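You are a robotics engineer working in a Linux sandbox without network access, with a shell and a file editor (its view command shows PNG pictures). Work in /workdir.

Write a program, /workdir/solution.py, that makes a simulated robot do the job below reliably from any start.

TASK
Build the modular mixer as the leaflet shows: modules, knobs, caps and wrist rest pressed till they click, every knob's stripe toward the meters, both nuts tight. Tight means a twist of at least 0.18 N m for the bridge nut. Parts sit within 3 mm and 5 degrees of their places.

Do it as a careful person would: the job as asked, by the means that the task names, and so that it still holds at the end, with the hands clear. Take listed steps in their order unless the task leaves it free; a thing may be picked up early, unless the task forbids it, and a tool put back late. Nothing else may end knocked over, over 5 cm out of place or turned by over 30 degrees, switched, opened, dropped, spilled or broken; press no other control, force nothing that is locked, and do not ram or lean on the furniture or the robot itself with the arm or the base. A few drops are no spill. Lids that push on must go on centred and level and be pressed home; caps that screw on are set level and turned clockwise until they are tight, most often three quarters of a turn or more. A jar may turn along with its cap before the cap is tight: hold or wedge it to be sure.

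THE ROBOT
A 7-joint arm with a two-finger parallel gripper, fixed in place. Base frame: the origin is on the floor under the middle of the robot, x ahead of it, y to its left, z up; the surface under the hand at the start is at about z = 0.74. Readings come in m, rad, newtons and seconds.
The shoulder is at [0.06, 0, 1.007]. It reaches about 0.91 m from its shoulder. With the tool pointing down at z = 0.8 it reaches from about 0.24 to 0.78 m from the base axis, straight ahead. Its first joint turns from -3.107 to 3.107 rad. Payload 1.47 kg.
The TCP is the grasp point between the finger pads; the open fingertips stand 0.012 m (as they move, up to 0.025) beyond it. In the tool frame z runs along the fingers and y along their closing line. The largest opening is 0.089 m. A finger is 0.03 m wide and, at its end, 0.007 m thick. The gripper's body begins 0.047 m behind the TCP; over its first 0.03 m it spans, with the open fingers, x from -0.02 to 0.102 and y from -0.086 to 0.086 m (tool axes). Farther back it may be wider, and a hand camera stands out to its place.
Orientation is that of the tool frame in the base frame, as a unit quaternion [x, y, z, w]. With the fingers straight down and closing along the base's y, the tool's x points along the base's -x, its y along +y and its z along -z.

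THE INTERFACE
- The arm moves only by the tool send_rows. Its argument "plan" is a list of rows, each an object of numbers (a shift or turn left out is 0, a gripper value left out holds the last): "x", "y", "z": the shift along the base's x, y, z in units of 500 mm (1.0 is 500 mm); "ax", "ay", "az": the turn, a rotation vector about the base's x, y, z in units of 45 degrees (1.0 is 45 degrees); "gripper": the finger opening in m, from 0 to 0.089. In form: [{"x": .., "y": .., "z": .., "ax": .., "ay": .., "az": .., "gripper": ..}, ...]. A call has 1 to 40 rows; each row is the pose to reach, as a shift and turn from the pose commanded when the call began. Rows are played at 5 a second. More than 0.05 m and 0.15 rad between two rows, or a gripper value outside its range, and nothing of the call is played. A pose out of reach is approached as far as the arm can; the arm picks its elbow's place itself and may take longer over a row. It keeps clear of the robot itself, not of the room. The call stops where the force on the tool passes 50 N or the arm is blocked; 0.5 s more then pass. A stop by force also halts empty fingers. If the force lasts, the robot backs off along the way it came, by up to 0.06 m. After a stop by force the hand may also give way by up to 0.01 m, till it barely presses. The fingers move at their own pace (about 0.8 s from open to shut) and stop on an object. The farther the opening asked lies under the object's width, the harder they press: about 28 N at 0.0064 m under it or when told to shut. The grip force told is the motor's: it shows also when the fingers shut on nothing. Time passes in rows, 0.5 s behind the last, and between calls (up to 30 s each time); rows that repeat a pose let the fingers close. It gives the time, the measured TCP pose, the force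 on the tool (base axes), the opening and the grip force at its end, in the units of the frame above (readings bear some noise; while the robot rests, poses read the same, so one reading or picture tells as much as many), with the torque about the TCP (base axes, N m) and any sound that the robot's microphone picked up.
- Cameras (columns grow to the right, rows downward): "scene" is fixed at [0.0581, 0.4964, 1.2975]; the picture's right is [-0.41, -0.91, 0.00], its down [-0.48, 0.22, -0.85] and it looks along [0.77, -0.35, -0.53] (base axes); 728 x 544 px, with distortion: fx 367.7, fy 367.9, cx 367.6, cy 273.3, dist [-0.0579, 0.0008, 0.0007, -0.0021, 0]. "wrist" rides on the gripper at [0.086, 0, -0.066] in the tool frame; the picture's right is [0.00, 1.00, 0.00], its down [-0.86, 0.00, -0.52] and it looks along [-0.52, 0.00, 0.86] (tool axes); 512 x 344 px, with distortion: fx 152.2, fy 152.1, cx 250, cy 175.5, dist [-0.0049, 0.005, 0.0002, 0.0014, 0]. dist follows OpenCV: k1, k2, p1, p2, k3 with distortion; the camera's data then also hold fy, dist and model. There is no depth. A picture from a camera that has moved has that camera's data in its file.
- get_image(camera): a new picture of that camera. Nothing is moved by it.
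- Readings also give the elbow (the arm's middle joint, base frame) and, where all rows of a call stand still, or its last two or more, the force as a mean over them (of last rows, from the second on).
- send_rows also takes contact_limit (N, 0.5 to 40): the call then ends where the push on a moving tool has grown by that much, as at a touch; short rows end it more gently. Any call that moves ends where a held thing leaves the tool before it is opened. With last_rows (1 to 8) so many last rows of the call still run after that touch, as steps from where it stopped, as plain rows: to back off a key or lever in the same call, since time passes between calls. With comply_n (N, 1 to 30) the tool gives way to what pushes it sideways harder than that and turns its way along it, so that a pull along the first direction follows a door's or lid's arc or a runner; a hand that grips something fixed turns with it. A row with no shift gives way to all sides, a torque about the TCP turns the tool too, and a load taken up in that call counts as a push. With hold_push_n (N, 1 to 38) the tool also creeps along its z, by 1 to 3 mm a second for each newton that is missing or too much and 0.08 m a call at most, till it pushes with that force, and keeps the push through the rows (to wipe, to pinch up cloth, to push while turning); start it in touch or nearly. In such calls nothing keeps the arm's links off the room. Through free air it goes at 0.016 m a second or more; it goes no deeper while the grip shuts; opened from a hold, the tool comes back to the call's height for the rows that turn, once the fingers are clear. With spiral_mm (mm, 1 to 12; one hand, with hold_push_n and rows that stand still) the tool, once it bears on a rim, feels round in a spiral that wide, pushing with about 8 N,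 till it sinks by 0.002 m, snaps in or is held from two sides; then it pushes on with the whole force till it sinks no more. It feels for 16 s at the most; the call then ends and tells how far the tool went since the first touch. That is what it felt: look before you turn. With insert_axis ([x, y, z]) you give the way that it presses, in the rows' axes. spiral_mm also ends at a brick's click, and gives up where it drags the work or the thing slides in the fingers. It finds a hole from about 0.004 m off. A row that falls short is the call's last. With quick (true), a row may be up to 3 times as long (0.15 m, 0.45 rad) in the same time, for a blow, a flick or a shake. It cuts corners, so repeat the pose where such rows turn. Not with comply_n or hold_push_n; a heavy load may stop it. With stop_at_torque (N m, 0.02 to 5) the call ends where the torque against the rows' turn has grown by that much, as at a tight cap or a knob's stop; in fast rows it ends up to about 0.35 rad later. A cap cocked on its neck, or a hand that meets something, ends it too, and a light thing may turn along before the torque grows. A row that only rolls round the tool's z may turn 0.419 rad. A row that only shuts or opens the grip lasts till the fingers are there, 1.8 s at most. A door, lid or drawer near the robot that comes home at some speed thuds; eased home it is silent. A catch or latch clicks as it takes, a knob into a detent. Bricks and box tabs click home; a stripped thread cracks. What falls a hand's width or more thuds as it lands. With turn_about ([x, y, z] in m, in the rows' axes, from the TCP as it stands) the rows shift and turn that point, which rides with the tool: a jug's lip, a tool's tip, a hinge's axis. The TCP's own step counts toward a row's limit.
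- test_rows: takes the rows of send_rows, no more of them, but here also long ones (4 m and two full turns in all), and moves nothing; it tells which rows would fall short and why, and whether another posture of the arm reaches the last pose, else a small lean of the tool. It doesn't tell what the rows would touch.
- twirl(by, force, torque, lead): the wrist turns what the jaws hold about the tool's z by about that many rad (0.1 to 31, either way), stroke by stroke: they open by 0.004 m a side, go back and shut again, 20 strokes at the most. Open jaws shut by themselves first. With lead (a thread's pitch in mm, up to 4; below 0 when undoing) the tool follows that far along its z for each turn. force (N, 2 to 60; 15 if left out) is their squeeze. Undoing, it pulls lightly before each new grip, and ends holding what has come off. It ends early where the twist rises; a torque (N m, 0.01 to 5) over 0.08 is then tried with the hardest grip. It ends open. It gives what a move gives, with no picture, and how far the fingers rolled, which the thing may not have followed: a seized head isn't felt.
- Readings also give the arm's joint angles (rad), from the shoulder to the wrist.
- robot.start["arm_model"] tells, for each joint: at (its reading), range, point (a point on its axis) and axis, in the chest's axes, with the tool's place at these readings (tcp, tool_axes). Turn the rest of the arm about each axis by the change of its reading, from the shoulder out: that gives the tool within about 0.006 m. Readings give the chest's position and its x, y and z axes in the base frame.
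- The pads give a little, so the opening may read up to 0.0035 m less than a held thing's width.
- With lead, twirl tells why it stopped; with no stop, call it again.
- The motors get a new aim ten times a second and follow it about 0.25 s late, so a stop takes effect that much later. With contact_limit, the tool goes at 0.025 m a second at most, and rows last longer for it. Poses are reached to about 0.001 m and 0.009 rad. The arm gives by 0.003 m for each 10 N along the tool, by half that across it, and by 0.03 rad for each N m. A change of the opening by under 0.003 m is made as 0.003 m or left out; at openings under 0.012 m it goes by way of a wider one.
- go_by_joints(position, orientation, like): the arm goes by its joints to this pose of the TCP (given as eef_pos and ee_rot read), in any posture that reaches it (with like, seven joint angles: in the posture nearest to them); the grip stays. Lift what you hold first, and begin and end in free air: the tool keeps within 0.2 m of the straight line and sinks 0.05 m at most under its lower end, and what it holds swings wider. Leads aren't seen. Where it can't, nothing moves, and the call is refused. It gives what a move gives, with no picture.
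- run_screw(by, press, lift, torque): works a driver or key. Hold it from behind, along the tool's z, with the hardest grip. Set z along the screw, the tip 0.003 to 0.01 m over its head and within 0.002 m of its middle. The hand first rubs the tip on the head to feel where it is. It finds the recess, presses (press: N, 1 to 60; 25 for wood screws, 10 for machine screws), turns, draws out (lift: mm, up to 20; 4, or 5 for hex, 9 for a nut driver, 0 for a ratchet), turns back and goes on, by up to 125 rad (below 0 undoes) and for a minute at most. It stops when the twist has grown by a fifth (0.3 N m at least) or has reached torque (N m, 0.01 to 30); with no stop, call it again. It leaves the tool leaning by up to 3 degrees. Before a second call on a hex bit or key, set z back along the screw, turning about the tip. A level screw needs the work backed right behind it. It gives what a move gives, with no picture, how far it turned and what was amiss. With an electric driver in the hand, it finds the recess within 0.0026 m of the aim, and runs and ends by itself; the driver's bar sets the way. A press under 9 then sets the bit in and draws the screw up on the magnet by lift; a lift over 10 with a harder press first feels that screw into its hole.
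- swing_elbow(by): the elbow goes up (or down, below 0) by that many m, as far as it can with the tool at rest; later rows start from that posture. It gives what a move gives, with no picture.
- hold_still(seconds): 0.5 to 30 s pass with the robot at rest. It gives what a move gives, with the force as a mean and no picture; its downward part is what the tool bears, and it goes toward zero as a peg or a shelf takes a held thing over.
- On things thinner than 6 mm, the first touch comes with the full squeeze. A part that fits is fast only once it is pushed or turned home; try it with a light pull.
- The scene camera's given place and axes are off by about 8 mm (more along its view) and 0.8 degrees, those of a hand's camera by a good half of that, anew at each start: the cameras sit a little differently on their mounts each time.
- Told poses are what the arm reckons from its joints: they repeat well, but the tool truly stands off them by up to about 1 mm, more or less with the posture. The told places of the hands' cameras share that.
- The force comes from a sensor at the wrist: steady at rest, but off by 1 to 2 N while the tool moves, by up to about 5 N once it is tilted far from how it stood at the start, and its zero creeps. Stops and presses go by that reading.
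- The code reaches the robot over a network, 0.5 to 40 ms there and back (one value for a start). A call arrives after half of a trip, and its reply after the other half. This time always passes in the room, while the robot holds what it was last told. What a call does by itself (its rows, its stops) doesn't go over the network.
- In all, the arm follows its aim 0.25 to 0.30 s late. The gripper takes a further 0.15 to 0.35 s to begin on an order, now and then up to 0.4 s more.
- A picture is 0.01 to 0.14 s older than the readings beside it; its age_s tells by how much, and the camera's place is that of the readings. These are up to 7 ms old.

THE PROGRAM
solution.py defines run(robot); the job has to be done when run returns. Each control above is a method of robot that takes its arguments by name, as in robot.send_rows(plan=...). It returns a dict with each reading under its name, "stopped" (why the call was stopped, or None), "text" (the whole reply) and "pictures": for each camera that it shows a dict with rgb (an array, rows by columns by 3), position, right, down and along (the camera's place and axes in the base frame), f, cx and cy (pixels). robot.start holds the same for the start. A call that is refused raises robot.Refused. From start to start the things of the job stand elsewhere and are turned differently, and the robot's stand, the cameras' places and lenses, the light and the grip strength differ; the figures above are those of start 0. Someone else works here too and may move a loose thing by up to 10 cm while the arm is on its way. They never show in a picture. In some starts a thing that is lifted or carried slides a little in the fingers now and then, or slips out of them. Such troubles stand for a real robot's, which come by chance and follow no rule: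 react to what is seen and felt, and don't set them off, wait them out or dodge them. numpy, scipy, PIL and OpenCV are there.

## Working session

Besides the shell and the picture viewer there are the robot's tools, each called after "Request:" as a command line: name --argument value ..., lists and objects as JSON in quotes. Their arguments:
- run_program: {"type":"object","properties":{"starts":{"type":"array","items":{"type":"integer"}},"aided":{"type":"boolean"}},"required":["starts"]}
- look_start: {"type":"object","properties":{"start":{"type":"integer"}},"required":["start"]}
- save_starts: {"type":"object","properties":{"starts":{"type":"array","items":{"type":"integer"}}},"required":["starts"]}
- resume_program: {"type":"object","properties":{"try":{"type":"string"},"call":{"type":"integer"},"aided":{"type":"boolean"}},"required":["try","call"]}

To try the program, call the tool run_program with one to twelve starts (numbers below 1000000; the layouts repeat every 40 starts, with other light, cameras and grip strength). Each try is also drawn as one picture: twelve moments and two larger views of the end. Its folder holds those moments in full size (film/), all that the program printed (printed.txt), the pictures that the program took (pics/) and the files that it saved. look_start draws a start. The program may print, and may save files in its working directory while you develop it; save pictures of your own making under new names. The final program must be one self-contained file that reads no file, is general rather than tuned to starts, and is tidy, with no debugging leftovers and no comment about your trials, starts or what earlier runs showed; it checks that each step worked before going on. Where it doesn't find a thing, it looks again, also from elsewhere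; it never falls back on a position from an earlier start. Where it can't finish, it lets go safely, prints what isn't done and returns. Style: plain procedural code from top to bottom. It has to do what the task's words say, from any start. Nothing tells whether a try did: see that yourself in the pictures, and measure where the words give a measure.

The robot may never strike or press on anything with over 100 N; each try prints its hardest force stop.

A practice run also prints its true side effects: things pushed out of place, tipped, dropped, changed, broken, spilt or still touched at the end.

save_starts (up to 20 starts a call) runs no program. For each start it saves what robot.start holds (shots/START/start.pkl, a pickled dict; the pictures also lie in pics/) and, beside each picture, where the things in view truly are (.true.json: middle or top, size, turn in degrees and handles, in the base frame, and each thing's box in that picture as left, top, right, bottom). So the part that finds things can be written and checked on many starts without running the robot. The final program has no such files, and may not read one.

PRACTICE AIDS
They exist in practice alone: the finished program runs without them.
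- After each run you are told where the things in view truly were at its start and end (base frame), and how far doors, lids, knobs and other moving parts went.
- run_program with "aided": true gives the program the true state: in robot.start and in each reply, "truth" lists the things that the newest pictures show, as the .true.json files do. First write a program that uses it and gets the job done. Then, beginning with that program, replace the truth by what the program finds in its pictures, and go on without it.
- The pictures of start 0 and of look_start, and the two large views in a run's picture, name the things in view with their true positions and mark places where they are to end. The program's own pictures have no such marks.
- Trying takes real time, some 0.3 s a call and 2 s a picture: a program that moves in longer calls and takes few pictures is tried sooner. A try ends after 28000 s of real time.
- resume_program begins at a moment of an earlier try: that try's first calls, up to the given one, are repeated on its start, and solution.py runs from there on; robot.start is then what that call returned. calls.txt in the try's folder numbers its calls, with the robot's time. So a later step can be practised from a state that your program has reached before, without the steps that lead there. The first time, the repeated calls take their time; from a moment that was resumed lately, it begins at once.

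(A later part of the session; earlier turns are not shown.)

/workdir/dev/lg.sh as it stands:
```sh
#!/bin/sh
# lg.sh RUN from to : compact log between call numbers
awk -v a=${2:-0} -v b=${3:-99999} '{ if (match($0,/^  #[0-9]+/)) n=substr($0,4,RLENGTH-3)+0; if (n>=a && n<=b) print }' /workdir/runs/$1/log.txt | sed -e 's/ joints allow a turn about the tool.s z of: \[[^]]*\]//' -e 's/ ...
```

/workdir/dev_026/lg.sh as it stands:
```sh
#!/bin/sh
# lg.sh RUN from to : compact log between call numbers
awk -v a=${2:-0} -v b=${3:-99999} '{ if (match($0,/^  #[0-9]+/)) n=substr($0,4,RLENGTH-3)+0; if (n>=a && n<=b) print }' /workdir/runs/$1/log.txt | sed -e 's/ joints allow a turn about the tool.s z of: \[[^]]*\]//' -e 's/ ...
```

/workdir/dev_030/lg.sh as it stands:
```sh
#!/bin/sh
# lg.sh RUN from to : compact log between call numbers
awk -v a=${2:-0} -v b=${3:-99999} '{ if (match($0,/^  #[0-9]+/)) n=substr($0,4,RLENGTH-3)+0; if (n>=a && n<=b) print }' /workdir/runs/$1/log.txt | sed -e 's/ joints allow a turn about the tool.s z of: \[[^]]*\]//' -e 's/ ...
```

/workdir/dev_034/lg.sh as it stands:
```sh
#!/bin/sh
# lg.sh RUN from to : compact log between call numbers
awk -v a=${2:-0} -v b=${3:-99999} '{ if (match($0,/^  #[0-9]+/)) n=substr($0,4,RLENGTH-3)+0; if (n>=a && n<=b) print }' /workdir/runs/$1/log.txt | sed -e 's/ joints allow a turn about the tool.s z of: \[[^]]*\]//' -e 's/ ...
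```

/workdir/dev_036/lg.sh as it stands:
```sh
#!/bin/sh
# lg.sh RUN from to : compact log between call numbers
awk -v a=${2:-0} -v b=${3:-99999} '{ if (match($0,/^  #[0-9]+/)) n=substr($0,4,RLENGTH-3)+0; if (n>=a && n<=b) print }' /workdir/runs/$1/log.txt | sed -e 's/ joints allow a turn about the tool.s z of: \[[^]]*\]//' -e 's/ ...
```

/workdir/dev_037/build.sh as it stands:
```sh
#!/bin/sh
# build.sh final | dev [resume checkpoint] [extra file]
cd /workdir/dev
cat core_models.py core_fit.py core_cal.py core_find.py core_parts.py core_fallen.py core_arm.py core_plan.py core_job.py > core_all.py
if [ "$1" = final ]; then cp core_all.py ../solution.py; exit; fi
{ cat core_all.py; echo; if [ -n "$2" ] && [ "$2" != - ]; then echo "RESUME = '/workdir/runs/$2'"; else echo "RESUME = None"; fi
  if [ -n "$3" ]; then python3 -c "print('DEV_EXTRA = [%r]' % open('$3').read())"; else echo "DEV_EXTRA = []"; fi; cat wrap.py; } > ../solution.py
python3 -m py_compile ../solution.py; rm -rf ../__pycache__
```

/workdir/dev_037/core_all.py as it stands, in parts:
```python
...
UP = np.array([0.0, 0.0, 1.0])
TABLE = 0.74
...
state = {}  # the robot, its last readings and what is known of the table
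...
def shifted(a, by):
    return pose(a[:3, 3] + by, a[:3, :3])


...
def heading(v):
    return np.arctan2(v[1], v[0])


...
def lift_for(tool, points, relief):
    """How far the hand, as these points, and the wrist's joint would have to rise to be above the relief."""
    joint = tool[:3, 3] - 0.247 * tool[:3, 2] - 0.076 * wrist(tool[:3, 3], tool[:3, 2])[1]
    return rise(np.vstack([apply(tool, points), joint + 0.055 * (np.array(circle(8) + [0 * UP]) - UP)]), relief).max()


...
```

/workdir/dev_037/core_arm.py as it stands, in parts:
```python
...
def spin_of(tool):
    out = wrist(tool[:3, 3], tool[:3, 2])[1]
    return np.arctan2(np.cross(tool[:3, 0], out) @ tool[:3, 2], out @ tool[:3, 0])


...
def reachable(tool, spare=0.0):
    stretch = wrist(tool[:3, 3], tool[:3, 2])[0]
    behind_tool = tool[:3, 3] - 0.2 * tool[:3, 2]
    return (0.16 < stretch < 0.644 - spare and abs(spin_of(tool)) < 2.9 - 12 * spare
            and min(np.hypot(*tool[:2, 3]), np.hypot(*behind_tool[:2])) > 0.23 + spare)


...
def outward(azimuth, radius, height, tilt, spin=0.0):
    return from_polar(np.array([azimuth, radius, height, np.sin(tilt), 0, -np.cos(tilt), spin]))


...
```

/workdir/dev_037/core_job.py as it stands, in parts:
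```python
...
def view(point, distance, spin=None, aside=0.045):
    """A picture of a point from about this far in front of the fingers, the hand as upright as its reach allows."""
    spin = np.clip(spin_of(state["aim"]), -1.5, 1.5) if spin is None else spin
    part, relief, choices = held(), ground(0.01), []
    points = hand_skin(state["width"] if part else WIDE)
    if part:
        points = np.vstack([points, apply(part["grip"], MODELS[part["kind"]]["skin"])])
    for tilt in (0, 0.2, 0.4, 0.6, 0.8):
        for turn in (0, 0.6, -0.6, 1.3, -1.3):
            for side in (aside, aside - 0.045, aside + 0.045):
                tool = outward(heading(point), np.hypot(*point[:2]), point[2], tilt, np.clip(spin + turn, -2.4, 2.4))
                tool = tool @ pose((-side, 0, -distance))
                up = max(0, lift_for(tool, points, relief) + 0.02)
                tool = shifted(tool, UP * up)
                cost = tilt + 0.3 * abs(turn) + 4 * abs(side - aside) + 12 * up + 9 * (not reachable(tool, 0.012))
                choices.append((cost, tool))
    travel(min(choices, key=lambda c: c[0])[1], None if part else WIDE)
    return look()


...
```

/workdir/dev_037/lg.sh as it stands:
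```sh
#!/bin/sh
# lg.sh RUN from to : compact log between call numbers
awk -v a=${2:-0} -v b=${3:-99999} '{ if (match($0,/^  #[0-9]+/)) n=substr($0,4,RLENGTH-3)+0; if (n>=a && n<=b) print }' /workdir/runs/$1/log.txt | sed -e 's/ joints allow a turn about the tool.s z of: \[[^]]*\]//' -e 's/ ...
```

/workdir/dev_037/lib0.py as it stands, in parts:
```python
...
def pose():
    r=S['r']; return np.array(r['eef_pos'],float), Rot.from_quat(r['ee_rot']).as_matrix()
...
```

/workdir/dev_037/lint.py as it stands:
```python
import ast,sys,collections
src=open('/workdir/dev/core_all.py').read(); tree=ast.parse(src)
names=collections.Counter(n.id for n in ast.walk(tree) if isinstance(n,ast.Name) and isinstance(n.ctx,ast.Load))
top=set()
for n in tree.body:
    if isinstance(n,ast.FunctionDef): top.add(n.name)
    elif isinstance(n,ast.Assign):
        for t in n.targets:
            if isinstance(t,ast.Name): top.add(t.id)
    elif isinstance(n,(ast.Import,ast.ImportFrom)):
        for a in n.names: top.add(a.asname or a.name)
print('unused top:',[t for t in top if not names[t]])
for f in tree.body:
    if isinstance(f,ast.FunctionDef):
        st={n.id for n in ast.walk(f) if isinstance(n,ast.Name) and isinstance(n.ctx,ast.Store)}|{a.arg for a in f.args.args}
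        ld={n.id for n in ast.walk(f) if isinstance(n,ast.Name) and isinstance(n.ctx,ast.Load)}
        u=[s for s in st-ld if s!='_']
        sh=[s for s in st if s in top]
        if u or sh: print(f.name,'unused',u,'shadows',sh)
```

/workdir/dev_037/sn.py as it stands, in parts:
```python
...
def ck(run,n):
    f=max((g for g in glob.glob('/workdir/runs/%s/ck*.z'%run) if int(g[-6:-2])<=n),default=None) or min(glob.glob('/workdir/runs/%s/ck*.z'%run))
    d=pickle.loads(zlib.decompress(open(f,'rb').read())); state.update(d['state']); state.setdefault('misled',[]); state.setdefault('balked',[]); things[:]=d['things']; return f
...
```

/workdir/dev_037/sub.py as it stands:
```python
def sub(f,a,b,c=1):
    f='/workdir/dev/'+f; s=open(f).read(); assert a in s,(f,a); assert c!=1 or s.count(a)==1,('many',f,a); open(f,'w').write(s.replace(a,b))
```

Request:
run_program --starts '[304,305,306,307,308,309,310,311,312,313,314,315]'

```text
start 304: the program ran to its end; ended at 1406 s after 526 calls; force stops 0; side effects: none; picture: runs/037_start304/film.png
truly, at the start (base frame, m): mixer frame middle [0.467, 0.009, 0.783], turned -95.0 degrees; meter bridge middle [0.561, -0.399, 0.755], turned 74.0 degrees; microphone module middle [0.449, 0.527, 0.761], turned 68.0 degrees; guitar module middle [0.403, 0.189, 0.768], turned -92.0 degrees; line module middle [0.478, 0.346, 0.761], turned 100.0 degrees; master module middle [0.468, 0.257, 0.768], turned -91.0 degrees; push-on knob middle [0.354, -0.191, 0.749], turned 8.0 degrees; push-on knob middle [0.281, -0.059, 0.749], turned -85.0 degrees; push-on knob middle [0.344, -0.493, 0.749], turned -163.0 degrees; push-on knob middle [0.521, -0.244, 0.749], turned 180.0 degrees; push-on knob middle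 [0.663, -0.261, 0.749], turned 99.0 degrees; push-on knob middle [0.274, -0.273, 0.749], turned 13.0 degrees; push-on knob middle [0.269, -0.314, 0.749], turned 3.0 degrees; push-on knob middle [0.61, -0.15, 0.749], turned 60.0 degrees; fader cap middle [0.257, -0.127, 0.748], turned -122.0 degrees; fader cap middle [0.453, -0.207, 0.748], turned -131.0 degrees
truly, at the end (base frame, m): mixer frame middle [0.467, 0.009, 0.783], turned -95.0 degrees; meter bridge middle [0.57, 0.0, 0.8], turned -95.0 degrees; microphone module middle [0.47, 0.075, 0.776], turned -95.0 degrees; guitar module middle [0.467, 0.031, 0.776], turned -95.0 degrees; line module middle [0.463, -0.013, 0.776], turned -95.0 degrees; master module middle [0.459, -0.056, 0.776], turned -95.0 degrees; push-on knob middle [0.525, -0.018, 0.795], turned -94.0 degrees; push-on knob middle [0.521, -0.062, 0.795], turned -96.0 degrees; push-on knob middle [0.528, 0.026, 0.795], turned -95.0 degrees; push-on knob middle [0.532, 0.069, 0.795], turned -94.0 degrees; push-on knob middle [0.495, 0.029, 0.795], turned -94.0 degrees; push-on knob middle [0.487, -0.059, 0.795], turned -95.0 degrees; push-on knob middle [0.491, -0.015, 0.795], turned -95.0 degrees; push-on knob middle [0.498, 0.073, 0.795], turned -96.0 degrees; fader cap middle [0.401, -0.051, 0.793], turned -94.0 degrees; fader cap middle [0.409, 0.036, 0.793], turned -94.0 degrees
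The mixer is built.
calls 526 lost cap363 miss

start 305: the program ran to its end; ended at 1337 s after 490 calls; force stops 0; side effects: none; picture: runs/037_start305/film.png
truly, at the start (base frame, m): mixer frame middle [0.505, -0.004, 0.783], turned 180.0 degrees; meter bridge middle [0.698, -0.388, 0.755], turned 86.0 degrees; microphone module middle [0.66, 0.332, 0.768], turned -82.0 degrees; guitar module middle [0.578, 0.178, 0.761], turned 77.0 degrees; line module middle [0.661, 0.429, 0.768], turned -74.0 degrees; master module middle [0.605, 0.26, 0.768], turned -90.0 degrees; push-on knob middle [0.399, -0.197, 0.749], turned -18.0 degrees; push-on knob middle [0.489, -0.269, 0.749], turned 87.0 degrees; push-on knob middle [0.425, -0.373, 0.749], turned 32.0 degrees; push-on knob middle [0.713, 0.002, 0.749], turned -129.0 degrees; push-on knob middle [0.513, -0.506, 0.749], turned 35.0 degrees; push-on knob middle [0.635, -0.17, 0.749], turned 174.0 degrees; push-on knob middle [0.535, -0.418, 0.749], turned -169.0 degrees; push-on knob middle [0.669, -0.21, 0.749], turned 86.0 degrees; fader cap middle [0.442, -0.241, 0.748], turned 161.0 degrees; fader cap middle [0.594, -0.315, 0.748], turned -155.0 degrees
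truly, at the end (base frame, m): mixer frame middle [0.505, -0.004, 0.783], turned 180.0 degrees; meter bridge middle [0.506, -0.107, 0.8], turned 180.0 degrees; microphone module middle [0.571, -0.002, 0.776], turned 180.0 degrees; guitar module middle [0.527, -0.002, 0.776], turned 180.0 degrees; line module middle [0.483, -0.002, 0.776], turned 180.0 degrees; master module middle [0.439, -0.001, 0.776], turned 179.0 degrees; push-on knob middle [0.571, -0.064, 0.795], turned 179.0 degrees; push-on knob middle [0.483, -0.064, 0.795], turned -179.0 degrees; push-on knob middle [0.527, -0.064, 0.795], turned 179.0 degrees; push-on knob middle [0.439, -0.063, 0.795], turned 180.0 degrees; push-on knob middle [0.571, -0.03, 0.795], turned 179.0 degrees; push-on knob middle [0.439, -0.029, 0.795], turned -180.0 degrees; push-on knob middle [0.527, -0.03, 0.795], turned -180.0 degrees; push-on knob middle [0.483, -0.03, 0.795], turned -179.0 degrees; fader cap middle [0.572, 0.056, 0.793], turned -179.0 degrees; fader cap middle [0.528, 0.056, 0.793], turned 180.0 degrees
The mixer is built.
calls 490 lost miss

start 306: the program ran to its end; ended at 1350 s after 489 calls; force stops 0; side effects: none; picture: runs/037_start306/film.png
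truly, at the start (base frame, m): mixer frame middle [0.501, 0.049, 0.783], turned 91.0 degrees; meter bridge middle [0.584, -0.193, 0.755], turned -91.0 degrees; microphone module middle [0.594, 0.4, 0.768], turned -90.0 degrees; guitar module middle [0.546, 0.231, 0.768], turned -92.0 degrees; line module middle [0.465, 0.564, 0.761], turned 21.0 degrees; master module middle [0.495, 0.302, 0.768], turned -92.0 degrees; push-on knob middle [0.511, -0.213, 0.749], turned -12.0 degrees; push-on knob middle [0.307, -0.063, 0.749], turned 69.0 degrees; push-on knob middle [0.314, 0.004, 0.749], turned -121.0 degrees; push-on knob middle [0.614, -0.337, 0.749], turned -104.0 degrees; push-on knob middle [0.438, -0.199, 0.749], turned -179.0 degrees; push-on knob middle [0.646, -0.105, 0.749], turned -104.0 degrees; push-on knob middle [0.512, -0.102, 0.749], turned -14.0 degrees; push-on knob middle [0.429, -0.112, 0.749], turned 110.0 degrees; fader cap middle [0.447, -0.297, 0.748], turned 175.0 degrees; fader cap middle [0.482, -0.349, 0.748], turned -64.0 degrees
truly, at the end (base frame, m): mixer frame middle [0.501, 0.049, 0.783], turned 91.0 degrees; meter bridge middle [0.399, 0.048, 0.8], turned 91.0 degrees; microphone module middle [0.505, -0.017, 0.776], turned 91.0 degrees; guitar module middle [0.504, 0.027, 0.776], turned 91.0 degrees; line module middle [0.504, 0.071, 0.776], turned 90.0 degrees; master module middle [0.503, 0.115, 0.776], turned 91.0 degrees; push-on knob middle [0.442, 0.07, 0.795], turned 91.0 degrees; push-on knob middle [0.442, 0.026, 0.795], turned 91.0 degrees; push-on knob middle [0.443, -0.018, 0.795], turned 91.0 degrees; push-on knob middle [0.441, 0.114, 0.795], turned 90.0 degrees; push-on knob middle [0.476, 0.027, 0.795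], turned 90.0 degrees; push-on knob middle [0.476, 0.071, 0.795], turned 90.0 degrees; push-on knob middle [0.475, 0.115, 0.795], turned 90.0 degrees; push-on knob middle [0.477, -0.017, 0.795], turned 91.0 degrees; fader cap middle [0.562, 0.028, 0.793], turned -90.0 degrees; fader cap middle [0.562, -0.016, 0.793], turned -90.0 degrees
The mixer is built.
calls 489 lost kno230 miss

start 307: the program ran to its end; ended at 1423 s after 526 calls; force stops 0; side effects: none; picture: runs/037_start307/film.png
truly, at the start (base frame, m): mixer frame middle [0.578, 0.0, 0.783], turned -90.0 degrees; meter bridge middle [0.649, -0.3, 0.755], turned -79.0 degrees; microphone module middle [0.563, 0.333, 0.768], turned -92.0 degrees; guitar module middle [0.552, 0.197, 0.761], turned -90.0 degrees; line module middle [0.711, 0.485, 0.761], turned 6.0 degrees; master module middle [0.603, 0.267, 0.768], turned -91.0 degrees; push-on knob middle [0.402, -0.302, 0.749], turned -172.0 degrees; push-on knob middle [0.719, -0.303, 0.749], turned 24.0 degrees; push-on knob middle [0.46, -0.42, 0.749], turned 67.0 degrees; push-on knob middle [0.549, -0.212, 0.749], turned 62.0 degrees; push-on knob middle [0.732, -0.457, 0.749], turned -72.0 degrees; push-on knob middle [0.407, -0.472, 0.749], turned -77.0 degrees; push-on knob middle [0.652, -0.446, 0.749], turned -48.0 degrees; push-on knob middle [0.494, -0.262, 0.749], turned -127.0 degrees; fader cap middle [0.482, -0.174, 0.748], turned 82.0 degrees; fader cap middle [0.491, -0.305, 0.748], turned -166.0 degrees
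truly, at the end (base frame, m): mixer frame middle [0.578, 0.0, 0.783], turned -90.0 degrees; meter bridge middle [0.681, -0.001, 0.8], turned -90.0 degrees; microphone module middle [0.575, 0.066, 0.776], turned -90.0 degrees; guitar module middle [0.575, 0.022, 0.776], turned -90.0 degrees; line module middle [0.575, -0.022, 0.776], turned -90.0 degrees; master module middle [0.575, -0.066, 0.776], turned -90.0 degrees; push-on knob middle [0.637, 0.066, 0.795], turned -90.0 degrees; push-on knob middle [0.637, -0.023, 0.795], turned -89.0 degrees; push-on knob middle [0.637, 0.021, 0.795], turned -90.0 degrees; push-on knob middle [0.637, -0.066, 0.795], turned -91.0 degrees; push-on knob middle [0.603, 0.066, 0.795], turned -90.0 degrees; push-on knob middle [0.603, -0.066, 0.795], turned -91.0 degrees; push-on knob middle [0.603, 0.022, 0.795], turned -92.0 degrees; push-on knob middle [0.603, -0.022, 0.795], turned -91.0 degrees; fader cap middle [0.517, -0.022, 0.793], turned 90.0 degrees; fader cap middle [0.517, 0.022, 0.793], turned -90.0 degrees
The mixer is built.
calls 526 lost mod50 miss

start 308: the program ran to its end; ended at 1361 s after 511 calls; force stops 0; side effects: none; picture: runs/037_start308/film.png
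truly, at the start (base frame, m): mixer frame middle [0.585, 0.011, 0.783], turned -87.0 degrees; meter bridge middle [0.638, -0.292, 0.755], turned -48.0 degrees; microphone module middle [0.605, 0.33, 0.768], turned -86.0 degrees; guitar module middle [0.605, 0.185, 0.768], turned -90.0 degrees; line module middle [0.56, 0.516, 0.761], turned -40.0 degrees; master module middle [0.631, 0.254, 0.768], turned -90.0 degrees; push-on knob middle [0.669, -0.416, 0.749], turned -48.0 degrees; push-on knob middle [0.421, -0.154, 0.749], turned 63.0 degrees; push-on knob middle [0.393, -0.051, 0.749], turned -69.0 degrees; push-on knob middle [0.517, -0.328, 0.749], turned -39.0 degrees; push-on knob middle [0.402, 0.052, 0.749], turned -172.0 degrees; push-on knob middle [0.448, -0.32, 0.749], turned -41.0 degrees; push-on knob middle [0.625, -0.466, 0.749], turned 167.0 degrees; push-on knob middle [0.501, -0.167, 0.749], turned 43.0 degrees; fader cap middle [0.488, -0.522, 0.748], turned 131.0 degrees; fader cap middle [0.747, -0.043, 0.748], turned 26.0 degrees
truly, at the end (base frame, m): mixer frame middle [0.585, 0.011, 0.783], turned -87.0 degrees; meter bridge middle [0.688, 0.017, 0.8], turned -87.0 degrees; microphone module middle [0.578, 0.077, 0.776], turned -87.0 degrees; guitar module middle [0.581, 0.033, 0.776], turned -87.0 degrees; line module middle [0.583, -0.011, 0.776], turned -86.0 degrees; master module middle [0.586, -0.055, 0.776], turned -87.0 degrees; push-on knob middle [0.64, 0.081, 0.795], turned -86.0 degrees; push-on knob middle [0.645, -0.007, 0.795], turned -86.0 degrees; push-on knob middle [0.648, -0.051, 0.795], turned -87.0 degrees; push-on knob middle [0.643, 0.036, 0.795], turned -86.0 degrees; push-on knob middle [0.606, 0.079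, 0.795], turned -86.0 degrees; push-on knob middle [0.611, -0.009, 0.795], turned -86.0 degrees; push-on knob middle [0.609, 0.035, 0.795], turned -86.0 degrees; push-on knob middle [0.614, -0.053, 0.795], turned -87.0 degrees; fader cap middle [0.521, 0.074, 0.793], turned -86.0 degrees; fader cap middle [0.523, 0.03, 0.793], turned 94.0 degrees
The mixer is built.
calls 511 lost miss

start 309: the program ran to its end; ended at 1370 s after 484 calls; force stops 0; side effects: none; picture: runs/037_start309/film.png
truly, at the start (base frame, m): mixer frame middle [0.521, -0.055, 0.783], turned -76.0 degrees; meter bridge middle [0.75, -0.385, 0.755], turned 37.0 degrees; microphone module middle [0.47, 0.281, 0.761], turned -86.0 degrees; guitar module middle [0.45, 0.133, 0.768], turned -90.0 degrees; line module middle [0.576, 0.376, 0.768], turned -92.0 degrees; master module middle [0.56, 0.197, 0.768], turned -91.0 degrees; push-on knob middle [0.341, -0.357, 0.749], turned 180.0 degrees; push-on knob middle [0.492, -0.282, 0.749], turned -110.0 degrees; push-on knob middle [0.403, -0.299, 0.749], turned -172.0 degrees; push-on knob middle [0.705, -0.005, 0.749], turned 86.0 degrees; push-on knob middle [0.538, -0.44, 0.749], turned 86.0 degrees; push-on knob middle [0.617, -0.288, 0.749], turned -90.0 degrees; push-on knob middle [0.527, -0.228, 0.749], turned 115.0 degrees; push-on knob middle [0.488, -0.594, 0.749], turned 110.0 degrees; fader cap middle [0.579, -0.353, 0.748], turned -131.0 degrees; fader cap middle [0.503, -0.37, 0.748], turned -143.0 degrees
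truly, at the end (base frame, m): mixer frame middle [0.521, -0.055, 0.783], turned -76.0 degrees; meter bridge middle [0.621, -0.031, 0.8], turned -76.0 degrees; microphone module middle [0.503, 0.008, 0.776], turned -77.0 degrees; guitar module middle [0.513, -0.035, 0.776], turned -77.0 degrees; line module middle [0.523, -0.077, 0.776], turned -77.0 degrees; master module middle [0.534, -0.12, 0.776], turned -77.0 degrees; push-on knob middle [0.594, -0.106, 0.795], turned -76.0 degrees; push-on knob middle [0.574, -0.02, 0.795], turned -76.0 degrees; push-on knob middle [0.584, -0.063, 0.795], turned -77.0 degrees; push-on knob middle [0.563, 0.023, 0.795], turned -77.0 degrees; push-on knob middle [0.54, -0.028, 0.795], turned -76.0 degrees; push-on knob middle [0.561, -0.114, 0.795], turned -77.0 degrees; push-on knob middle [0.53, 0.015, 0.795], turned -77.0 degrees; push-on knob middle [0.551, -0.071, 0.795], turned -76.0 degrees; fader cap middle [0.446, -0.005, 0.793], turned -76.0 degrees; fader cap middle [0.457, -0.048, 0.793], turned -76.0 degrees
The mixer is built.
calls 484 lost miss

start 310: the program ran to its end; ended at 1410 s after 515 calls; force stops 0; side effects: none; picture: runs/037_start310/film.png
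truly, at the start (base frame, m): mixer frame middle [0.424, 0.156, 0.783], turned -89.0 degrees; meter bridge middle [0.52, -0.13, 0.755], turned -88.0 degrees; microphone module middle [0.474, 0.495, 0.761], turned 90.0 degrees; guitar module middle [0.443, 0.337, 0.768], turned -92.0 degrees; line module middle [0.354, 0.668, 0.761], turned 178.0 degrees; master module middle [0.46, 0.407, 0.768], turned -93.0 degrees; push-on knob middle [0.248, 0.291, 0.749], turned 54.0 degrees; push-on knob middle [0.625, -0.176, 0.749], turned 79.0 degrees; push-on knob middle [0.424, -0.177, 0.749], turned -15.0 degrees; push-on knob middle [0.593, 0.055, 0.749], turned -137.0 degrees; push-on knob middle [0.293, -0.001, 0.749], turned 144.0 degrees; push-on knob middle [0.264, 0.147, 0.749], turned -4.0 degrees; push-on knob middle [0.326, -0.263, 0.749], turned 6.0 degrees; push-on knob middle [0.601, -0.261, 0.749], turned -168.0 degrees; fader cap middle [0.381, -0.128, 0.748], turned -11.0 degrees; fader cap middle [0.462, -0.059, 0.748], turned 20.0 degrees
truly, at the end (base frame, m): mixer frame middle [0.424, 0.156, 0.783], turned -89.0 degrees; meter bridge middle [0.527, 0.159, 0.8], turned -89.0 degrees; microphone module middle [0.42, 0.222, 0.776], turned -88.0 degrees; guitar module middle [0.421, 0.178, 0.776], turned -89.0 degrees; line module middle [0.422, 0.134, 0.776], turned -88.0 degrees; master module middle [0.423, 0.09, 0.776], turned -88.0 degrees; push-on knob middle [0.484, 0.136, 0.795], turned -89.0 degrees; push-on knob middle [0.482, 0.224, 0.795], turned -88.0 degrees; push-on knob middle [0.483, 0.18, 0.795], turned -89.0 degrees; push-on knob middle [0.485, 0.092, 0.795], turned -89.0 degrees; push-on knob middle [0.448, 0.223, 0.795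], turned -88.0 degrees; push-on knob middle [0.451, 0.091, 0.795], turned -87.0 degrees; push-on knob middle [0.45, 0.135, 0.795], turned -88.0 degrees; push-on knob middle [0.449, 0.179, 0.795], turned -89.0 degrees; fader cap middle [0.362, 0.22, 0.793], turned 91.0 degrees; fader cap middle [0.364, 0.132, 0.793], turned 92.0 degrees
The mixer is built.
calls 515 lost miss

start 311: the program ran to its end; ended at 1402 s after 511 calls; force stops 0; side effects: none; picture: runs/037_start311/film.png
truly, at the start (base frame, m): mixer frame middle [0.578, 0.05, 0.783], turned -90.0 degrees; meter bridge middle [0.664, -0.257, 0.755], turned -94.0 degrees; microphone module middle [0.653, 0.545, 0.761], turned -117.0 degrees; guitar module middle [0.514, 0.241, 0.761], turned -90.0 degrees; line module middle [0.621, 0.421, 0.761], turned 84.0 degrees; master module middle [0.597, 0.337, 0.768], turned -89.0 degrees; push-on knob middle [0.543, -0.297, 0.749], turned 86.0 degrees; push-on knob middle [0.421, -0.071, 0.749], turned 125.0 degrees; push-on knob middle [0.571, -0.166, 0.749], turned 12.0 degrees; push-on knob middle [0.73, -0.225, 0.749], turned 33.0 degrees; push-on knob middle [0.437, -0.21, 0.749], turned -26.0 degrees; push-on knob middle [0.719, -0.135, 0.749], turned -32.0 degrees; push-on knob middle [0.588, -0.373, 0.749], turned 18.0 degrees; push-on knob middle [0.494, -0.43, 0.749], turned -21.0 degrees; fader cap middle [0.475, -0.298, 0.748], turned 159.0 degrees; fader cap middle [0.404, -0.003, 0.748], turned 35.0 degrees
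truly, at the end (base frame, m): mixer frame middle [0.578, 0.05, 0.783], turned -90.0 degrees; meter bridge middle [0.681, 0.05, 0.8], turned -90.0 degrees; microphone module middle [0.575, 0.116, 0.776], turned -90.0 degrees; guitar module middle [0.575, 0.072, 0.776], turned -90.0 degrees; line module middle [0.575, 0.028, 0.776], turned -90.0 degrees; master module middle [0.575, -0.016, 0.776], turned -90.0 degrees; push-on knob middle [0.637, 0.116, 0.795], turned -90.0 degrees; push-on knob middle [0.637, -0.016, 0.795], turned -90.0 degrees; push-on knob middle [0.637, 0.028, 0.795], turned -90.0 degrees; push-on knob middle [0.637, 0.072, 0.795], turned -89.0 degrees; push-on knob middle [0.603, -0.016, 0.795], turned -91.0 degrees; push-on knob middle [0.603, 0.028, 0.795], turned -88.0 degrees; push-on knob middle [0.603, 0.072, 0.795], turned -91.0 degrees; push-on knob middle [0.603, 0.116, 0.795], turned -91.0 degrees; fader cap middle [0.517, 0.072, 0.793], turned -89.0 degrees; fader cap middle [0.517, 0.116, 0.793], turned 91.0 degrees
The mixer is built.
calls 511 lost miss

start 312: the program ran to its end; ended at 1417 s after 533 calls; force stops 0; side effects: none; picture: runs/037_start312/film.png
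truly, at the start (base frame, m): mixer frame middle [0.428, 0.05, 0.783], turned -90.0 degrees; meter bridge middle [0.545, -0.189, 0.755], turned -91.0 degrees; microphone module middle [0.471, 0.379, 0.768], turned -87.0 degrees; guitar module middle [0.468, 0.226, 0.761], turned 101.0 degrees; line module middle [0.553, 0.532, 0.761], turned 39.0 degrees; master module middle [0.482, 0.312, 0.768], turned -92.0 degrees; push-on knob middle [0.375, -0.208, 0.749], turned -17.0 degrees; push-on knob middle [0.328, -0.183, 0.749], turned 113.0 degrees; push-on knob middle [0.274, 0.129, 0.749], turned -135.0 degrees; push-on knob middle [0.338, -0.104, 0.749], turned 114.0 degrees; push-on knob middle [0.443, -0.2, 0.749], turned 140.0 degrees; push-on knob middle [0.485, -0.103, 0.749], turned -171.0 degrees; push-on knob middle [0.466, -0.294, 0.749], turned -122.0 degrees; push-on knob middle [0.312, -0.381, 0.749], turned 132.0 degrees; fader cap middle [0.238, -0.22, 0.748], turned 19.0 degrees; fader cap middle [0.247, 0.037, 0.748], turned 130.0 degrees
truly, at the end (base frame, m): mixer frame middle [0.427, 0.05, 0.783], turned -90.0 degrees; meter bridge middle [0.53, 0.051, 0.8], turned -90.0 degrees; microphone module middle [0.425, 0.116, 0.776], turned -90.0 degrees; guitar module middle [0.425, 0.072, 0.776], turned -90.0 degrees; line module middle [0.425, 0.028, 0.776], turned -90.0 degrees; master module middle [0.425, -0.016, 0.776], turned -90.0 degrees; push-on knob middle [0.487, -0.016, 0.795], turned -90.0 degrees; push-on knob middle [0.487, 0.072, 0.795], turned -90.0 degrees; push-on knob middle [0.487, 0.028, 0.795], turned -90.0 degrees; push-on knob middle [0.487, 0.116, 0.795], turned -89.0 degrees; push-on knob middle [0.453, 0.072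, 0.795], turned -89.0 degrees; push-on knob middle [0.453, 0.116, 0.795], turned -89.0 degrees; push-on knob middle [0.453, -0.016, 0.795], turned -90.0 degrees; push-on knob middle [0.453, 0.028, 0.795], turned -89.0 degrees; fader cap middle [0.367, 0.072, 0.793], turned 90.0 degrees; fader cap middle [0.367, -0.016, 0.793], turned 91.0 degrees
The mixer is built.
calls 533 lost kno165 miss

start 313: the program ran to its end; ended at 1413 s after 503 calls; force stops 0; side effects: none; picture: runs/037_start313/film.png
truly, at the start (base frame, m): mixer frame middle [0.571, 0.12, 0.783], turned 1.0 degrees; meter bridge middle [0.611, -0.161, 0.755], turned -95.0 degrees; microphone module middle [0.521, 0.497, 0.761], turned 89.0 degrees; guitar module middle [0.55, 0.343, 0.768], turned -92.0 degrees; line module middle [0.583, 0.629, 0.761], turned -57.0 degrees; master module middle [0.555, 0.41, 0.768], turned -90.0 degrees; push-on knob middle [0.356, -0.171, 0.749], turned -155.0 degrees; push-on knob middle [0.675, -0.209, 0.749], turned 169.0 degrees; push-on knob middle [0.358, 0.126, 0.749], turned -150.0 degrees; push-on knob middle [0.365, -0.046, 0.749], turned -119.0 degrees; push-on knob middle [0.472, -0.196, 0.749], turned -57.0 degrees; push-on knob middle [0.377, -0.103, 0.749], turned -51.0 degrees; push-on knob middle [0.666, -0.098, 0.749], turned -160.0 degrees; push-on knob middle [0.365, -0.213, 0.749], turned -98.0 degrees; fader cap middle [0.535, -0.148, 0.748], turned -143.0 degrees; fader cap middle [0.478, -0.109, 0.748], turned 131.0 degrees
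truly, at the end (base frame, m): mixer frame middle [0.571, 0.12, 0.783], turned 1.0 degrees; meter bridge middle [0.57, 0.222, 0.8], turned 1.0 degrees; microphone module middle [0.505, 0.116, 0.776], turned 2.0 degrees; guitar module middle [0.549, 0.117, 0.776], turned 1.0 degrees; line module middle [0.593, 0.118, 0.776], turned 2.0 degrees; master module middle [0.637, 0.119, 0.776], turned 2.0 degrees; push-on knob middle [0.636, 0.181, 0.795], turned 0.0 degrees; push-on knob middle [0.592, 0.18, 0.795], turned 0.0 degrees; push-on knob middle [0.504, 0.178, 0.795], turned 0.0 degrees; push-on knob middle [0.548, 0.179, 0.795], turned 1.0 degrees; push-on knob middle [0.593, 0.146, 0.795], turned 1.0 degrees; push-on knob middle [0.549, 0.145, 0.795], turned 1.0 degrees; push-on knob middle [0.505, 0.144, 0.795], turned 1.0 degrees; push-on knob middle [0.637, 0.147, 0.795], turned 1.0 degrees; fader cap middle [0.639, 0.061, 0.793], turned -178.0 degrees; fader cap middle [0.551, 0.059, 0.793], turned -178.0 degrees
The mixer is built.
calls 503 lost mod61 mod94 miss

start 314: the program ran to its end; ended at 1418 s after 511 calls; force stops 0; side effects: none; picture: runs/037_start314/film.png
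truly, at the start (base frame, m): mixer frame middle [0.586, -0.007, 0.783], turned -87.0 degrees; meter bridge middle [0.714, -0.377, 0.755], turned 97.0 degrees; microphone module middle [0.585, 0.338, 0.761], turned 92.0 degrees; guitar module middle [0.626, 0.175, 0.761], turned -100.0 degrees; line module middle [0.623, 0.484, 0.761], turned -93.0 degrees; master module middle [0.633, 0.263, 0.768], turned -91.0 degrees; push-on knob middle [0.451, -0.287, 0.749], turned 10.0 degrees; push-on knob middle [0.545, -0.35, 0.749], turned 68.0 degrees; push-on knob middle [0.427, -0.201, 0.749], turned 56.0 degrees; push-on knob middle [0.545, -0.211, 0.749], turned -161.0 degrees; push-on knob middle [0.411, 0.102, 0.749], turned -17.0 degrees; push-on knob middle [0.715, -0.156, 0.749], turned 1.0 degrees; push-on knob middle [0.406, 0.047, 0.749], turned -116.0 degrees; push-on knob middle [0.549, -0.496, 0.749], turned 112.0 degrees; fader cap middle [0.622, -0.299, 0.748], turned 57.0 degrees; fader cap middle [0.705, -0.213, 0.748], turned -169.0 degrees
truly, at the end (base frame, m): mixer frame middle [0.586, -0.006, 0.783], turned -87.0 degrees; meter bridge middle [0.689, 0.0, 0.8], turned -87.0 degrees; microphone module middle [0.58, 0.059, 0.776], turned -87.0 degrees; guitar module middle [0.582, 0.015, 0.776], turned -87.0 degrees; line module middle [0.584, -0.028, 0.776], turned -87.0 degrees; master module middle [0.587, -0.072, 0.776], turned -87.0 degrees; push-on knob middle [0.646, -0.025, 0.795], turned -88.0 degrees; push-on knob middle [0.644, 0.018, 0.795], turned -87.0 degrees; push-on knob middle [0.649, -0.07, 0.795], turned -87.0 degrees; push-on knob middle [0.642, 0.062, 0.795], turned -87.0 degrees; push-on knob middle [0.612, -0.027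, 0.795], turned -88.0 degrees; push-on knob middle [0.615, -0.071, 0.795], turned -87.0 degrees; push-on knob middle [0.608, 0.061, 0.795], turned -88.0 degrees; push-on knob middle [0.61, 0.017, 0.795], turned -87.0 degrees; fader cap middle [0.524, 0.013, 0.793], turned 93.0 degrees; fader cap middle [0.522, 0.057, 0.793], turned -88.0 degrees
The mixer is built.
calls 511 lost miss

start 315: the program ran to its end; ended at 1310 s after 473 calls; force stops 0; side effects: none; picture: runs/037_start315/film.png
truly, at the start (base frame, m): mixer frame middle [0.372, 0.446, 0.783], turned -45.0 degrees; meter bridge middle [0.634, 0.324, 0.755], turned -49.0 degrees; microphone module middle [0.12, 0.665, 0.768], turned -45.0 degrees; guitar module middle [0.218, 0.563, 0.768], turned -43.0 degrees; line module middle [0.035, 0.793, 0.761], turned -82.0 degrees; master module middle [0.162, 0.61, 0.768], turned -44.0 degrees; push-on knob middle [0.437, 0.176, 0.749], turned -174.0 degrees; push-on knob middle [0.607, 0.055, 0.749], turned -129.0 degrees; push-on knob middle [0.678, 0.147, 0.749], turned -74.0 degrees; push-on knob middle [0.556, 0.289, 0.749], turned -177.0 degrees; push-on knob middle [0.462, 0.127, 0.749], turned 14.0 degrees; push-on knob middle [0.465, 0.276, 0.749], turned -80.0 degrees; push-on knob middle [0.518, 0.032, 0.749], turned -53.0 degrees; push-on knob middle [0.434, 0.238, 0.749], turned 136.0 degrees; fader cap middle [0.465, 0.042, 0.748], turned -63.0 degrees; fader cap middle [0.76, 0.246, 0.748], turned 180.0 degrees
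truly, at the end (base frame, m): mixer frame middle [0.372, 0.447, 0.783], turned -45.0 degrees; meter bridge middle [0.444, 0.52, 0.8], turned -45.0 degrees; microphone module middle [0.323, 0.491, 0.776], turned -45.0 degrees; guitar module middle [0.354, 0.46, 0.776], turned -45.0 degrees; line module middle [0.386, 0.429, 0.776], turned -45.0 degrees; master module middle [0.417, 0.398, 0.776], turned -45.0 degrees; push-on knob middle [0.398, 0.504, 0.795], turned -44.0 degrees; push-on knob middle [0.43, 0.473, 0.795], turned -44.0 degrees; push-on knob middle [0.461, 0.442, 0.795], turned -45.0 degrees; push-on knob middle [0.367, 0.535, 0.795], turned -45.0 degrees; push-on knob middle [0.437, 0.418, 0.795], turned -45.0 degrees; push-on knob middle [0.343, 0.511, 0.795], turned -44.0 degrees; push-on knob middle [0.405, 0.449, 0.795], turned -45.0 degrees; push-on knob middle [0.374, 0.48, 0.795], turned -44.0 degrees; fader cap middle [0.313, 0.419, 0.793], turned -44.0 degrees; fader cap middle [0.282, 0.45, 0.793], turned 136.0 degrees
The mixer is built.
calls 473 lost miss
```

```bash
cd /workdir; python3 dev/odd.py 037; grep -h "twirl" runs/037_start304/log.txt | cut -c1-420 | sed -n '3p;6p'; python3 - <<'E'
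import glob,re,collections
c=collections.Counter(); T=[]
for f in glob.glob('/workdir/runs/03[67]_start*/log.txt'):
    L=open(f).read().splitlines()
    for i,l in enumerate(L):
        if 'twirl' in l and 'twirl' not in L[i+1]:
            c[re.sub(r'[-\d.]+','N',l.split('fingers rolled')[1])[:170]]+=1
for k,v in c.items(): print(v,k)
E
```

```text
304 526 stop@362[: the held thing left ] Lcap@363(still_h) lined@365
305 490
306 489 Skno@149 Lkno@229(confirm) Sres@427
307 526 Lmod@49(confirm) Skno@221
308 511 Scap@332
309 484 Skno@162 Skno@253
310 515
311 511 Skno@276
312 533 Lkno@165(still_h) reach@385 Snut@521
313 503 stop@60[ the held thing left t] Lmod@61(still_h) lined@63 Lmod@93(confirm) Scap@397 Sres@442
314 511 Skno@170 Skno@186 Skno@223
315 473 Scap@305
  #493 twirl{'by': 20, 'force': 15, 'torque': 0.28, 'lead': 1.0} t1190 p[565.8 -88.3 845.9] F[0.0 0.1 -1.5] Tz-0.01 w38.4 g0 j7 0.62 j3 -0.3 J0.1,0.3,-0.3,2.0,0.1,0.8 fingers rolled: 3.578 strokes: 4 stopped: the twist at the wrist rose to the torque asked for
  #519 twirl{'by': 20, 'force': 15, 'torque': 0.28, 'lead': 1.0} t1394 p[580.9 86.7 847.0] F[0.2 -0.5 -1.6] Tz0.00 w39.5 g0 j7 0.62 j3 -0.2 J0.4,0.3,-0.2,2.0,0.1,0.9 fingers rolled: 3.176 strokes: 4 stopped: the twist at the wrist rose to the torque asked for
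48 : N strokes: N stopped: the twist at the wrist rose to the torque asked for
```

```bash
cd /workdir; sh dev/lg.sh 037_start312 158 178 170 | cut -c1-170; echo; sh dev/lg.sh 037_start312 381 396 230 | cut -c1-230;  echo; sh dev/lg.sh 036_start290 243 252 230 | cut -c1-230
```

```text
#158 14 t349 p[274.2 130.2 819.2] F[0.2 0.2 0.1] Tz-0.02 w88.7 g0
confirm @159 knob5.red True 0.94 (273.8 128.9 740.0|-134.5 -0.0 0.0) moved 0.0 
inspect knob5.red (273.8 128.9 740.0|-134.5 -0.0 0.0) 
PLAN knob5.red cost 0.32 w18 tilt 0 spin -0.9 seat (-66.0 60.0 46.2|0.0 0.0 0.0) 0.3s
#160 14 t353 p[273.9 129.9 817.1] F[0.1 0.1 0.0] Tz-0.02 w64.8 g0
confirm @161 knob5.red True 0.98 (274.2 128.9 740.0|-134.8 -0.0 0.0) moved 0.4 
#162 2 t354 p[273.8 129.8 817.1] F[0.2 0.0 0.0] Tz-0.02 w29.9 g0
#163 3 t356 p[274.0 129.7 800.1] F[-0.1 0.1 0.3] Tz-0.02 w29.9 g0
#164 8{cl6} t358 p[274.7 130.2 769.3] F[0.1 0.1 0.2] Tz-0.02 w29.9 g0
#165 3 t359 p[274.7 130.2 769.3] F[0.0 0.2 0.2] Tz-0.01 w0.0 g22
LOSE knob5.red (274.6 130.1 740.0|-134.9 0.0 -0.2) call 165 by ['build', 'advance', 'pick', 'still_held']
#166 3 t361 p[274.7 130.2 769.3] F[0.0 0.1 0.0] Tz-0.01 w26.0 g0
#167 3 t362 p[274.0 129.5 819.5] F[0.1 0.0 -0.1] Tz-0.02 w26.0 g0
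RECOVER ['knob5.red'] call 167
#168 14 t366 p[274.6 135.4 900.3] F[-0.1 0.1 0.3] Tz-0.02 w88.7 g0
#170 22 t371 p[270.3 129.0 900.1] F[0.2 0.0 0.2] Tz-0.02 w88.7 g0
#172 22 t376 p[279.2 128.9 900.1] F[0.1 0.1 0.4] Tz-0.01 w88.7 g0
FOUND 1s mount (4.4 1.5 -0.7|-0.1 0.6 0.3) missing []
frame0.None (427.0 49.6 740.0|-90.0 0.0 0.0) 
knob5.red (236.3 207.7 740.0|-141.7 -0.0 -0.0) 
#174 10 t380 p[268.5 177.4 819.6] F[0.1 -0.1 0.4] Tz-0.02 w88.7 g0
confirm @175 knob5.red True 0.93 (235.8 207.7 740.0|-142.7 -0.0 -0.0) moved 0.0 
inspect knob5.red (235.8 207.7 740.0|-142.7 -0.0 -0.0) 
ADVANCE knob7.red tries 0 call 175
#176 22 t388 p[319.8 -144.3 819.2] F[0.0 -0.1 0.2] Tz-0.02 w88.7 g0
confirm @177 knob7.red True 1.00 (337.7 -104.9 740.0|113.1 -0.0 -0.0) moved 0.0 
inspect knob7.red (337.7 -104.9 740.0|113.1 -0.0 -0.0) 
PLAN knob7.red cost 0.08 w18 tilt 0 spin -2.0 seat (-66.0 60.0 46.2|0.0 0.0 0.0) 0.3s
#178 32 t396 p[337.7 -103.6 817.1] F[0.0 -0.1 0.1] Tz-0.03 w64.8 g0
confirm @179 knob7.red True 0.93 (337.9 -105.2 740.0|113.2 -0.0 -0.0) moved 0.3 

#381 10{cl3} t805 p[366.8 27.2 816.5] F[-0.2 -0.2 1.5] Tz-0.04 w16.0 g28 stopped in row 9: TOUCH
above 1.4
#382 6{hp12} t806 p[366.6 27.5 815.4] F[-4.5 2.6 11.2] Tz-0.07 w16.0 g28 heard: snap
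FEED cap16.white True
#383 3 t808 p[366.5 27.6 815.4] F[0.1 -0.3 0.7] Tz-0.03 w25.2 g0
#384 4 t810 p[366.2 27.0 850.3] F[0.0 0.0 0.1] Tz-0.03 w25.2 g0
PRESS cap16.white True : snap
ADVANCE cap13.white tries 0 call 384
#385 13 t815 p[203.9 32.1 828.3] F[0.2 -0.1 0.5] Tz-0.03 w88.4 g0 out of reach, approached as far as the arm can: row 12 (row 12: joint 2, 4 at its end (1 is at the shoulder); short by 0.009 m and 0.0 rad)
#386 4 t816 p[204.2 32.5 878.5] F[0.0 -0.2 0.5] Tz-0.03 w88.4 g0
confirm @387 cap13.white True 0.73 (245.3 37.9 740.0|-48.8 0.0 0.0) moved 0.3 
inspect cap13.white (245.3 37.9 740.0|-48.8 0.0 0.0) 
PLAN cap13.white cost 0.31 w16 tilt 12 spin -2.7 land (352.0 -136.0 740.0|-48.8 0.0 0.0) side [ 0.  0. -1.] 0.9s
#388 25 t824 p[247.9 42.3 806.0] F[0.8 0.0 0.5] Tz-0.04 w62.4 g0
confirm @389 cap13.white True 0.69 (246.6 35.9 740.0|-50.0 -0.0 0.0) moved 2.4 
#390 2 t825 p[249.7 40.3 806.1] F[0.8 -0.2 0.4] Tz-0.03 w27.5 g0
#391 3 t826 p[250.4 39.8 794.7] F[0.9 -0.2 0.7] Tz-0.05 w27.5 g0
#392 6{cl6} t828 p[250.4 39.8 770.9] F[0.6 -0.1 0.8] Tz-0.03 w27.5 g0
#393 3 t830 p[250.4 39.8 770.9] F[0.7 -0.1 0.7] Tz-0.03 w16.0 g28
#394 19 t834 p[355.4 -132.0 788.6] F[0.6 -0.2 0.6] Tz-0.04 w16.0 g29
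#395 12{cl3} t837 p[355.6 -132.1 771.0] F[0.7 -0.2 0.4] Tz-0.03 w16.0 g28 stopped in row 11: TOUCH
#396 3 t838 p[355.6 -132.1 771.1] F[0.7 -0.2 0.3] Tz-0.03 w25.2 g0

#243 3 t528 p[508.1 81.9 816.4] F[-0.7 0.5 0.1] Tz-0.01 w27.3 g0
#244 4 t530 p[507.6 81.5 850.6] F[-1.0 0.6 -0.2] Tz-0.01 w27.3 g0
PRESS knob7.red True : snap
ADVANCE knob10.blue tries 0 call 244
#245 14 t534 p[445.4 71.4 999.5] F[-0.7 1.2 0.1] Tz-0.07 w88.8 g0
#246 go_by_joints t535 p[444.3 72.0 999.9] F[-0.9 1.4 0.0] Tz-0.08 w88.8 g0
#247 20 t540 p[205.4 -7.6 832.1] F[-0.9 0.4 0.0] Tz-0.01 w88.8 g0 out of reach, approached as far as the arm can: row 19 (row 19: joint 2, 4 at its end (1 is at the shoulder); short by 0.013 m and 0.0 rad)
#248 4 t541 p[205.3 -7.6 882.1] F[-0.7 0.4 -0.1] Tz-0.01 w88.8 g0
confirm @249 knob10.blue True 0.91 (248.6 -10.5 740.0|48.5 0.0 -0.0) moved 0.1 
inspect knob10.blue (248.6 -10.5 740.0|48.5 0.0 -0.0) 
PLAN knob10.blue cost 0.23 w18 tilt 12 spin -0.2 land (328.0 200.0 740.0|48.5 0.0 -0.0) side [ 0.  0. -1.] 1.0s
#250 10 t546 p[253.6 -11.4 806.4] F[-0.6 -0.1 0.1] Tz-0.02 w64.9 g0
confirm @251 knob10.blue True 1.03 (249.2 -10.5 740.0|48.9 -0.0 -0.0) moved 0.6 
#252 2 t548 p[253.6 -11.4 806.5] F[-0.7 0.2 0.3] Tz-0.01 w30.0 g0
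```

```bash
cd /workdir/dev; export OMP_NUM_THREADS=1; python3 - <<'E'
exec(open('/workdir/dev/sub.py').read())
sub('core_job.py','''    for tilt in (0, 0.2, 0.4, 0.6, 0.8):
        for turn in (0, 0.6, -0.6, 1.3, -1.3):
            for side in (aside, aside - 0.045, aside + 0.045):
                tool = outward(heading(point), np.hypot(*point[:2]), point[2], tilt, np.clip(spin + turn, -2.4, 2.4))
                tool = tool @ pose((-side, 0, -distance))
                up = max(0, lift_for(tool, points, relief) + 0.02)
                tool = shifted(tool, UP * up)
                cost = tilt + 0.3 * abs(turn) + 4 * abs(side - aside) + 12 * up + 9 * (not reachable(tool, 0.012))
                choices.append((cost, tool))
''','''    for tilt in (0, 0.2, 0.4, 0.6, 0.8, -0.3):
        for turn, side in product((0, 0.6, -0.6, 1.3, -1.3), (aside, aside - 0.045, aside + 0.045)):
            tool = outward(heading(point), np.hypot(*point[:2]), point[2], tilt, np.clip(spin + turn, -2.4, 2.4))
            tool = tool @ pose((-side, 0, -distance))
            up = max(0, lift_for(tool, points, relief) + 0.02)
            tool = shifted(tool, UP * up)
            cost = abs(tilt) + 0.3 * abs(turn) + 4 * abs(side - aside) + 12 * up + 9 * (not reachable(tool, 0.012))
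            choices.append((cost, tool))
''')
E
sh build.sh dev; cd ..; python3 dev/lint.py; cat > dev/v1.py <<'E'
exec(open('/workdir/dev/sn.py').read())
ck('037_start312',384)
def travel(t,o=None): state['got']=t
def look(): pass
for r in (0.21,0.23,0.25,0.27,0.29,0.31,0.35):
    for spin in (0,1.5,2.1):
        view(np.array([r,0.0,TABLE+0.008]),0.07,spin); t=state['got']; print(r,spin,np.round(t[:3,3],3),np.round(t[:3,2],2),'%.1f'%spin_of(t),reachable(t,0.012))
E
python3 dev/v1.py; timeout 400 python3 dev/st.py 60 3 new 2>&1 | tail -5
```

```text
unused top: ['run']
0.21 0 [0.165 0.    0.818] [ 0.  0. -1.] 0.0 False
0.21 1.5 [ 0.276 -0.061  0.826] [ 0.  0. -1.] 2.7 True
0.21 2.1 [ 0.276 -0.061  0.826] [ 0.  0. -1.] 2.7 True
0.23 0 [0.251 0.    0.815] [-0.3   0.   -0.96] 0.0 True
0.23 1.5 [ 0.275 -0.078  0.818] [ 0.  0. -1.] 2.4 True
0.23 2.1 [ 0.275 -0.078  0.818] [ 0.  0. -1.] 2.4 True
0.25 0 [0.271 0.    0.815] [-0.3   0.   -0.96] 0.0 True
0.25 1.5 [ 0.295 -0.078  0.818] [ 0.  0. -1.] 2.4 True
0.25 2.1 [ 0.295 -0.078  0.818] [ 0.  0. -1.] 2.4 True
0.27 0 [0.248 0.    0.828] [-0.3   0.   -0.96] 0.0 True
0.27 1.5 [ 0.293 -0.039  0.826] [ 0.  0. -1.] 2.3 True
0.27 2.1 [ 0.293 -0.039  0.826] [ 0.  0. -1.] 2.3 True
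0.29 0 [0.29  0.    0.818] [ 0.  0. -1.] 0.0 True
0.29 1.5 [ 0.287 -0.045  0.818] [ 0.  0. -1.] 1.7 True
0.29 2.1 [ 0.313 -0.039  0.827] [ 0.  0. -1.] 2.3 True
0.31 0 [0.31  0.    0.818] [ 0.  0. -1.] 0.0 True
0.31 1.5 [ 0.307 -0.045  0.818] [ 0.  0. -1.] 1.7 True
0.31 2.1 [ 0.333 -0.039  0.827] [ 0.  0. -1.] 2.2 True
0.35 0 [0.305 0.    0.818] [ 0.  0. -1.] 0.0 True
0.35 1.5 [ 0.347 -0.045  0.818] [ 0.  0. -1.] 1.7 True
0.35 2.1 [ 0.347 -0.045  0.818] [ 0.  0. -1.] 1.7 True
8 274 knob (735.0 -55.7 740.0 | -93.4 0.0 0.0) r 0.737 gap 0.034 noplan
45 272 module (773.5 -175.4 759.9 | 73.1 -87.5 -0.0) r 0.792 gap 0.037 ok0v
{'ok0': 58, 'noplan': 1, 'ok0v': 1}
```

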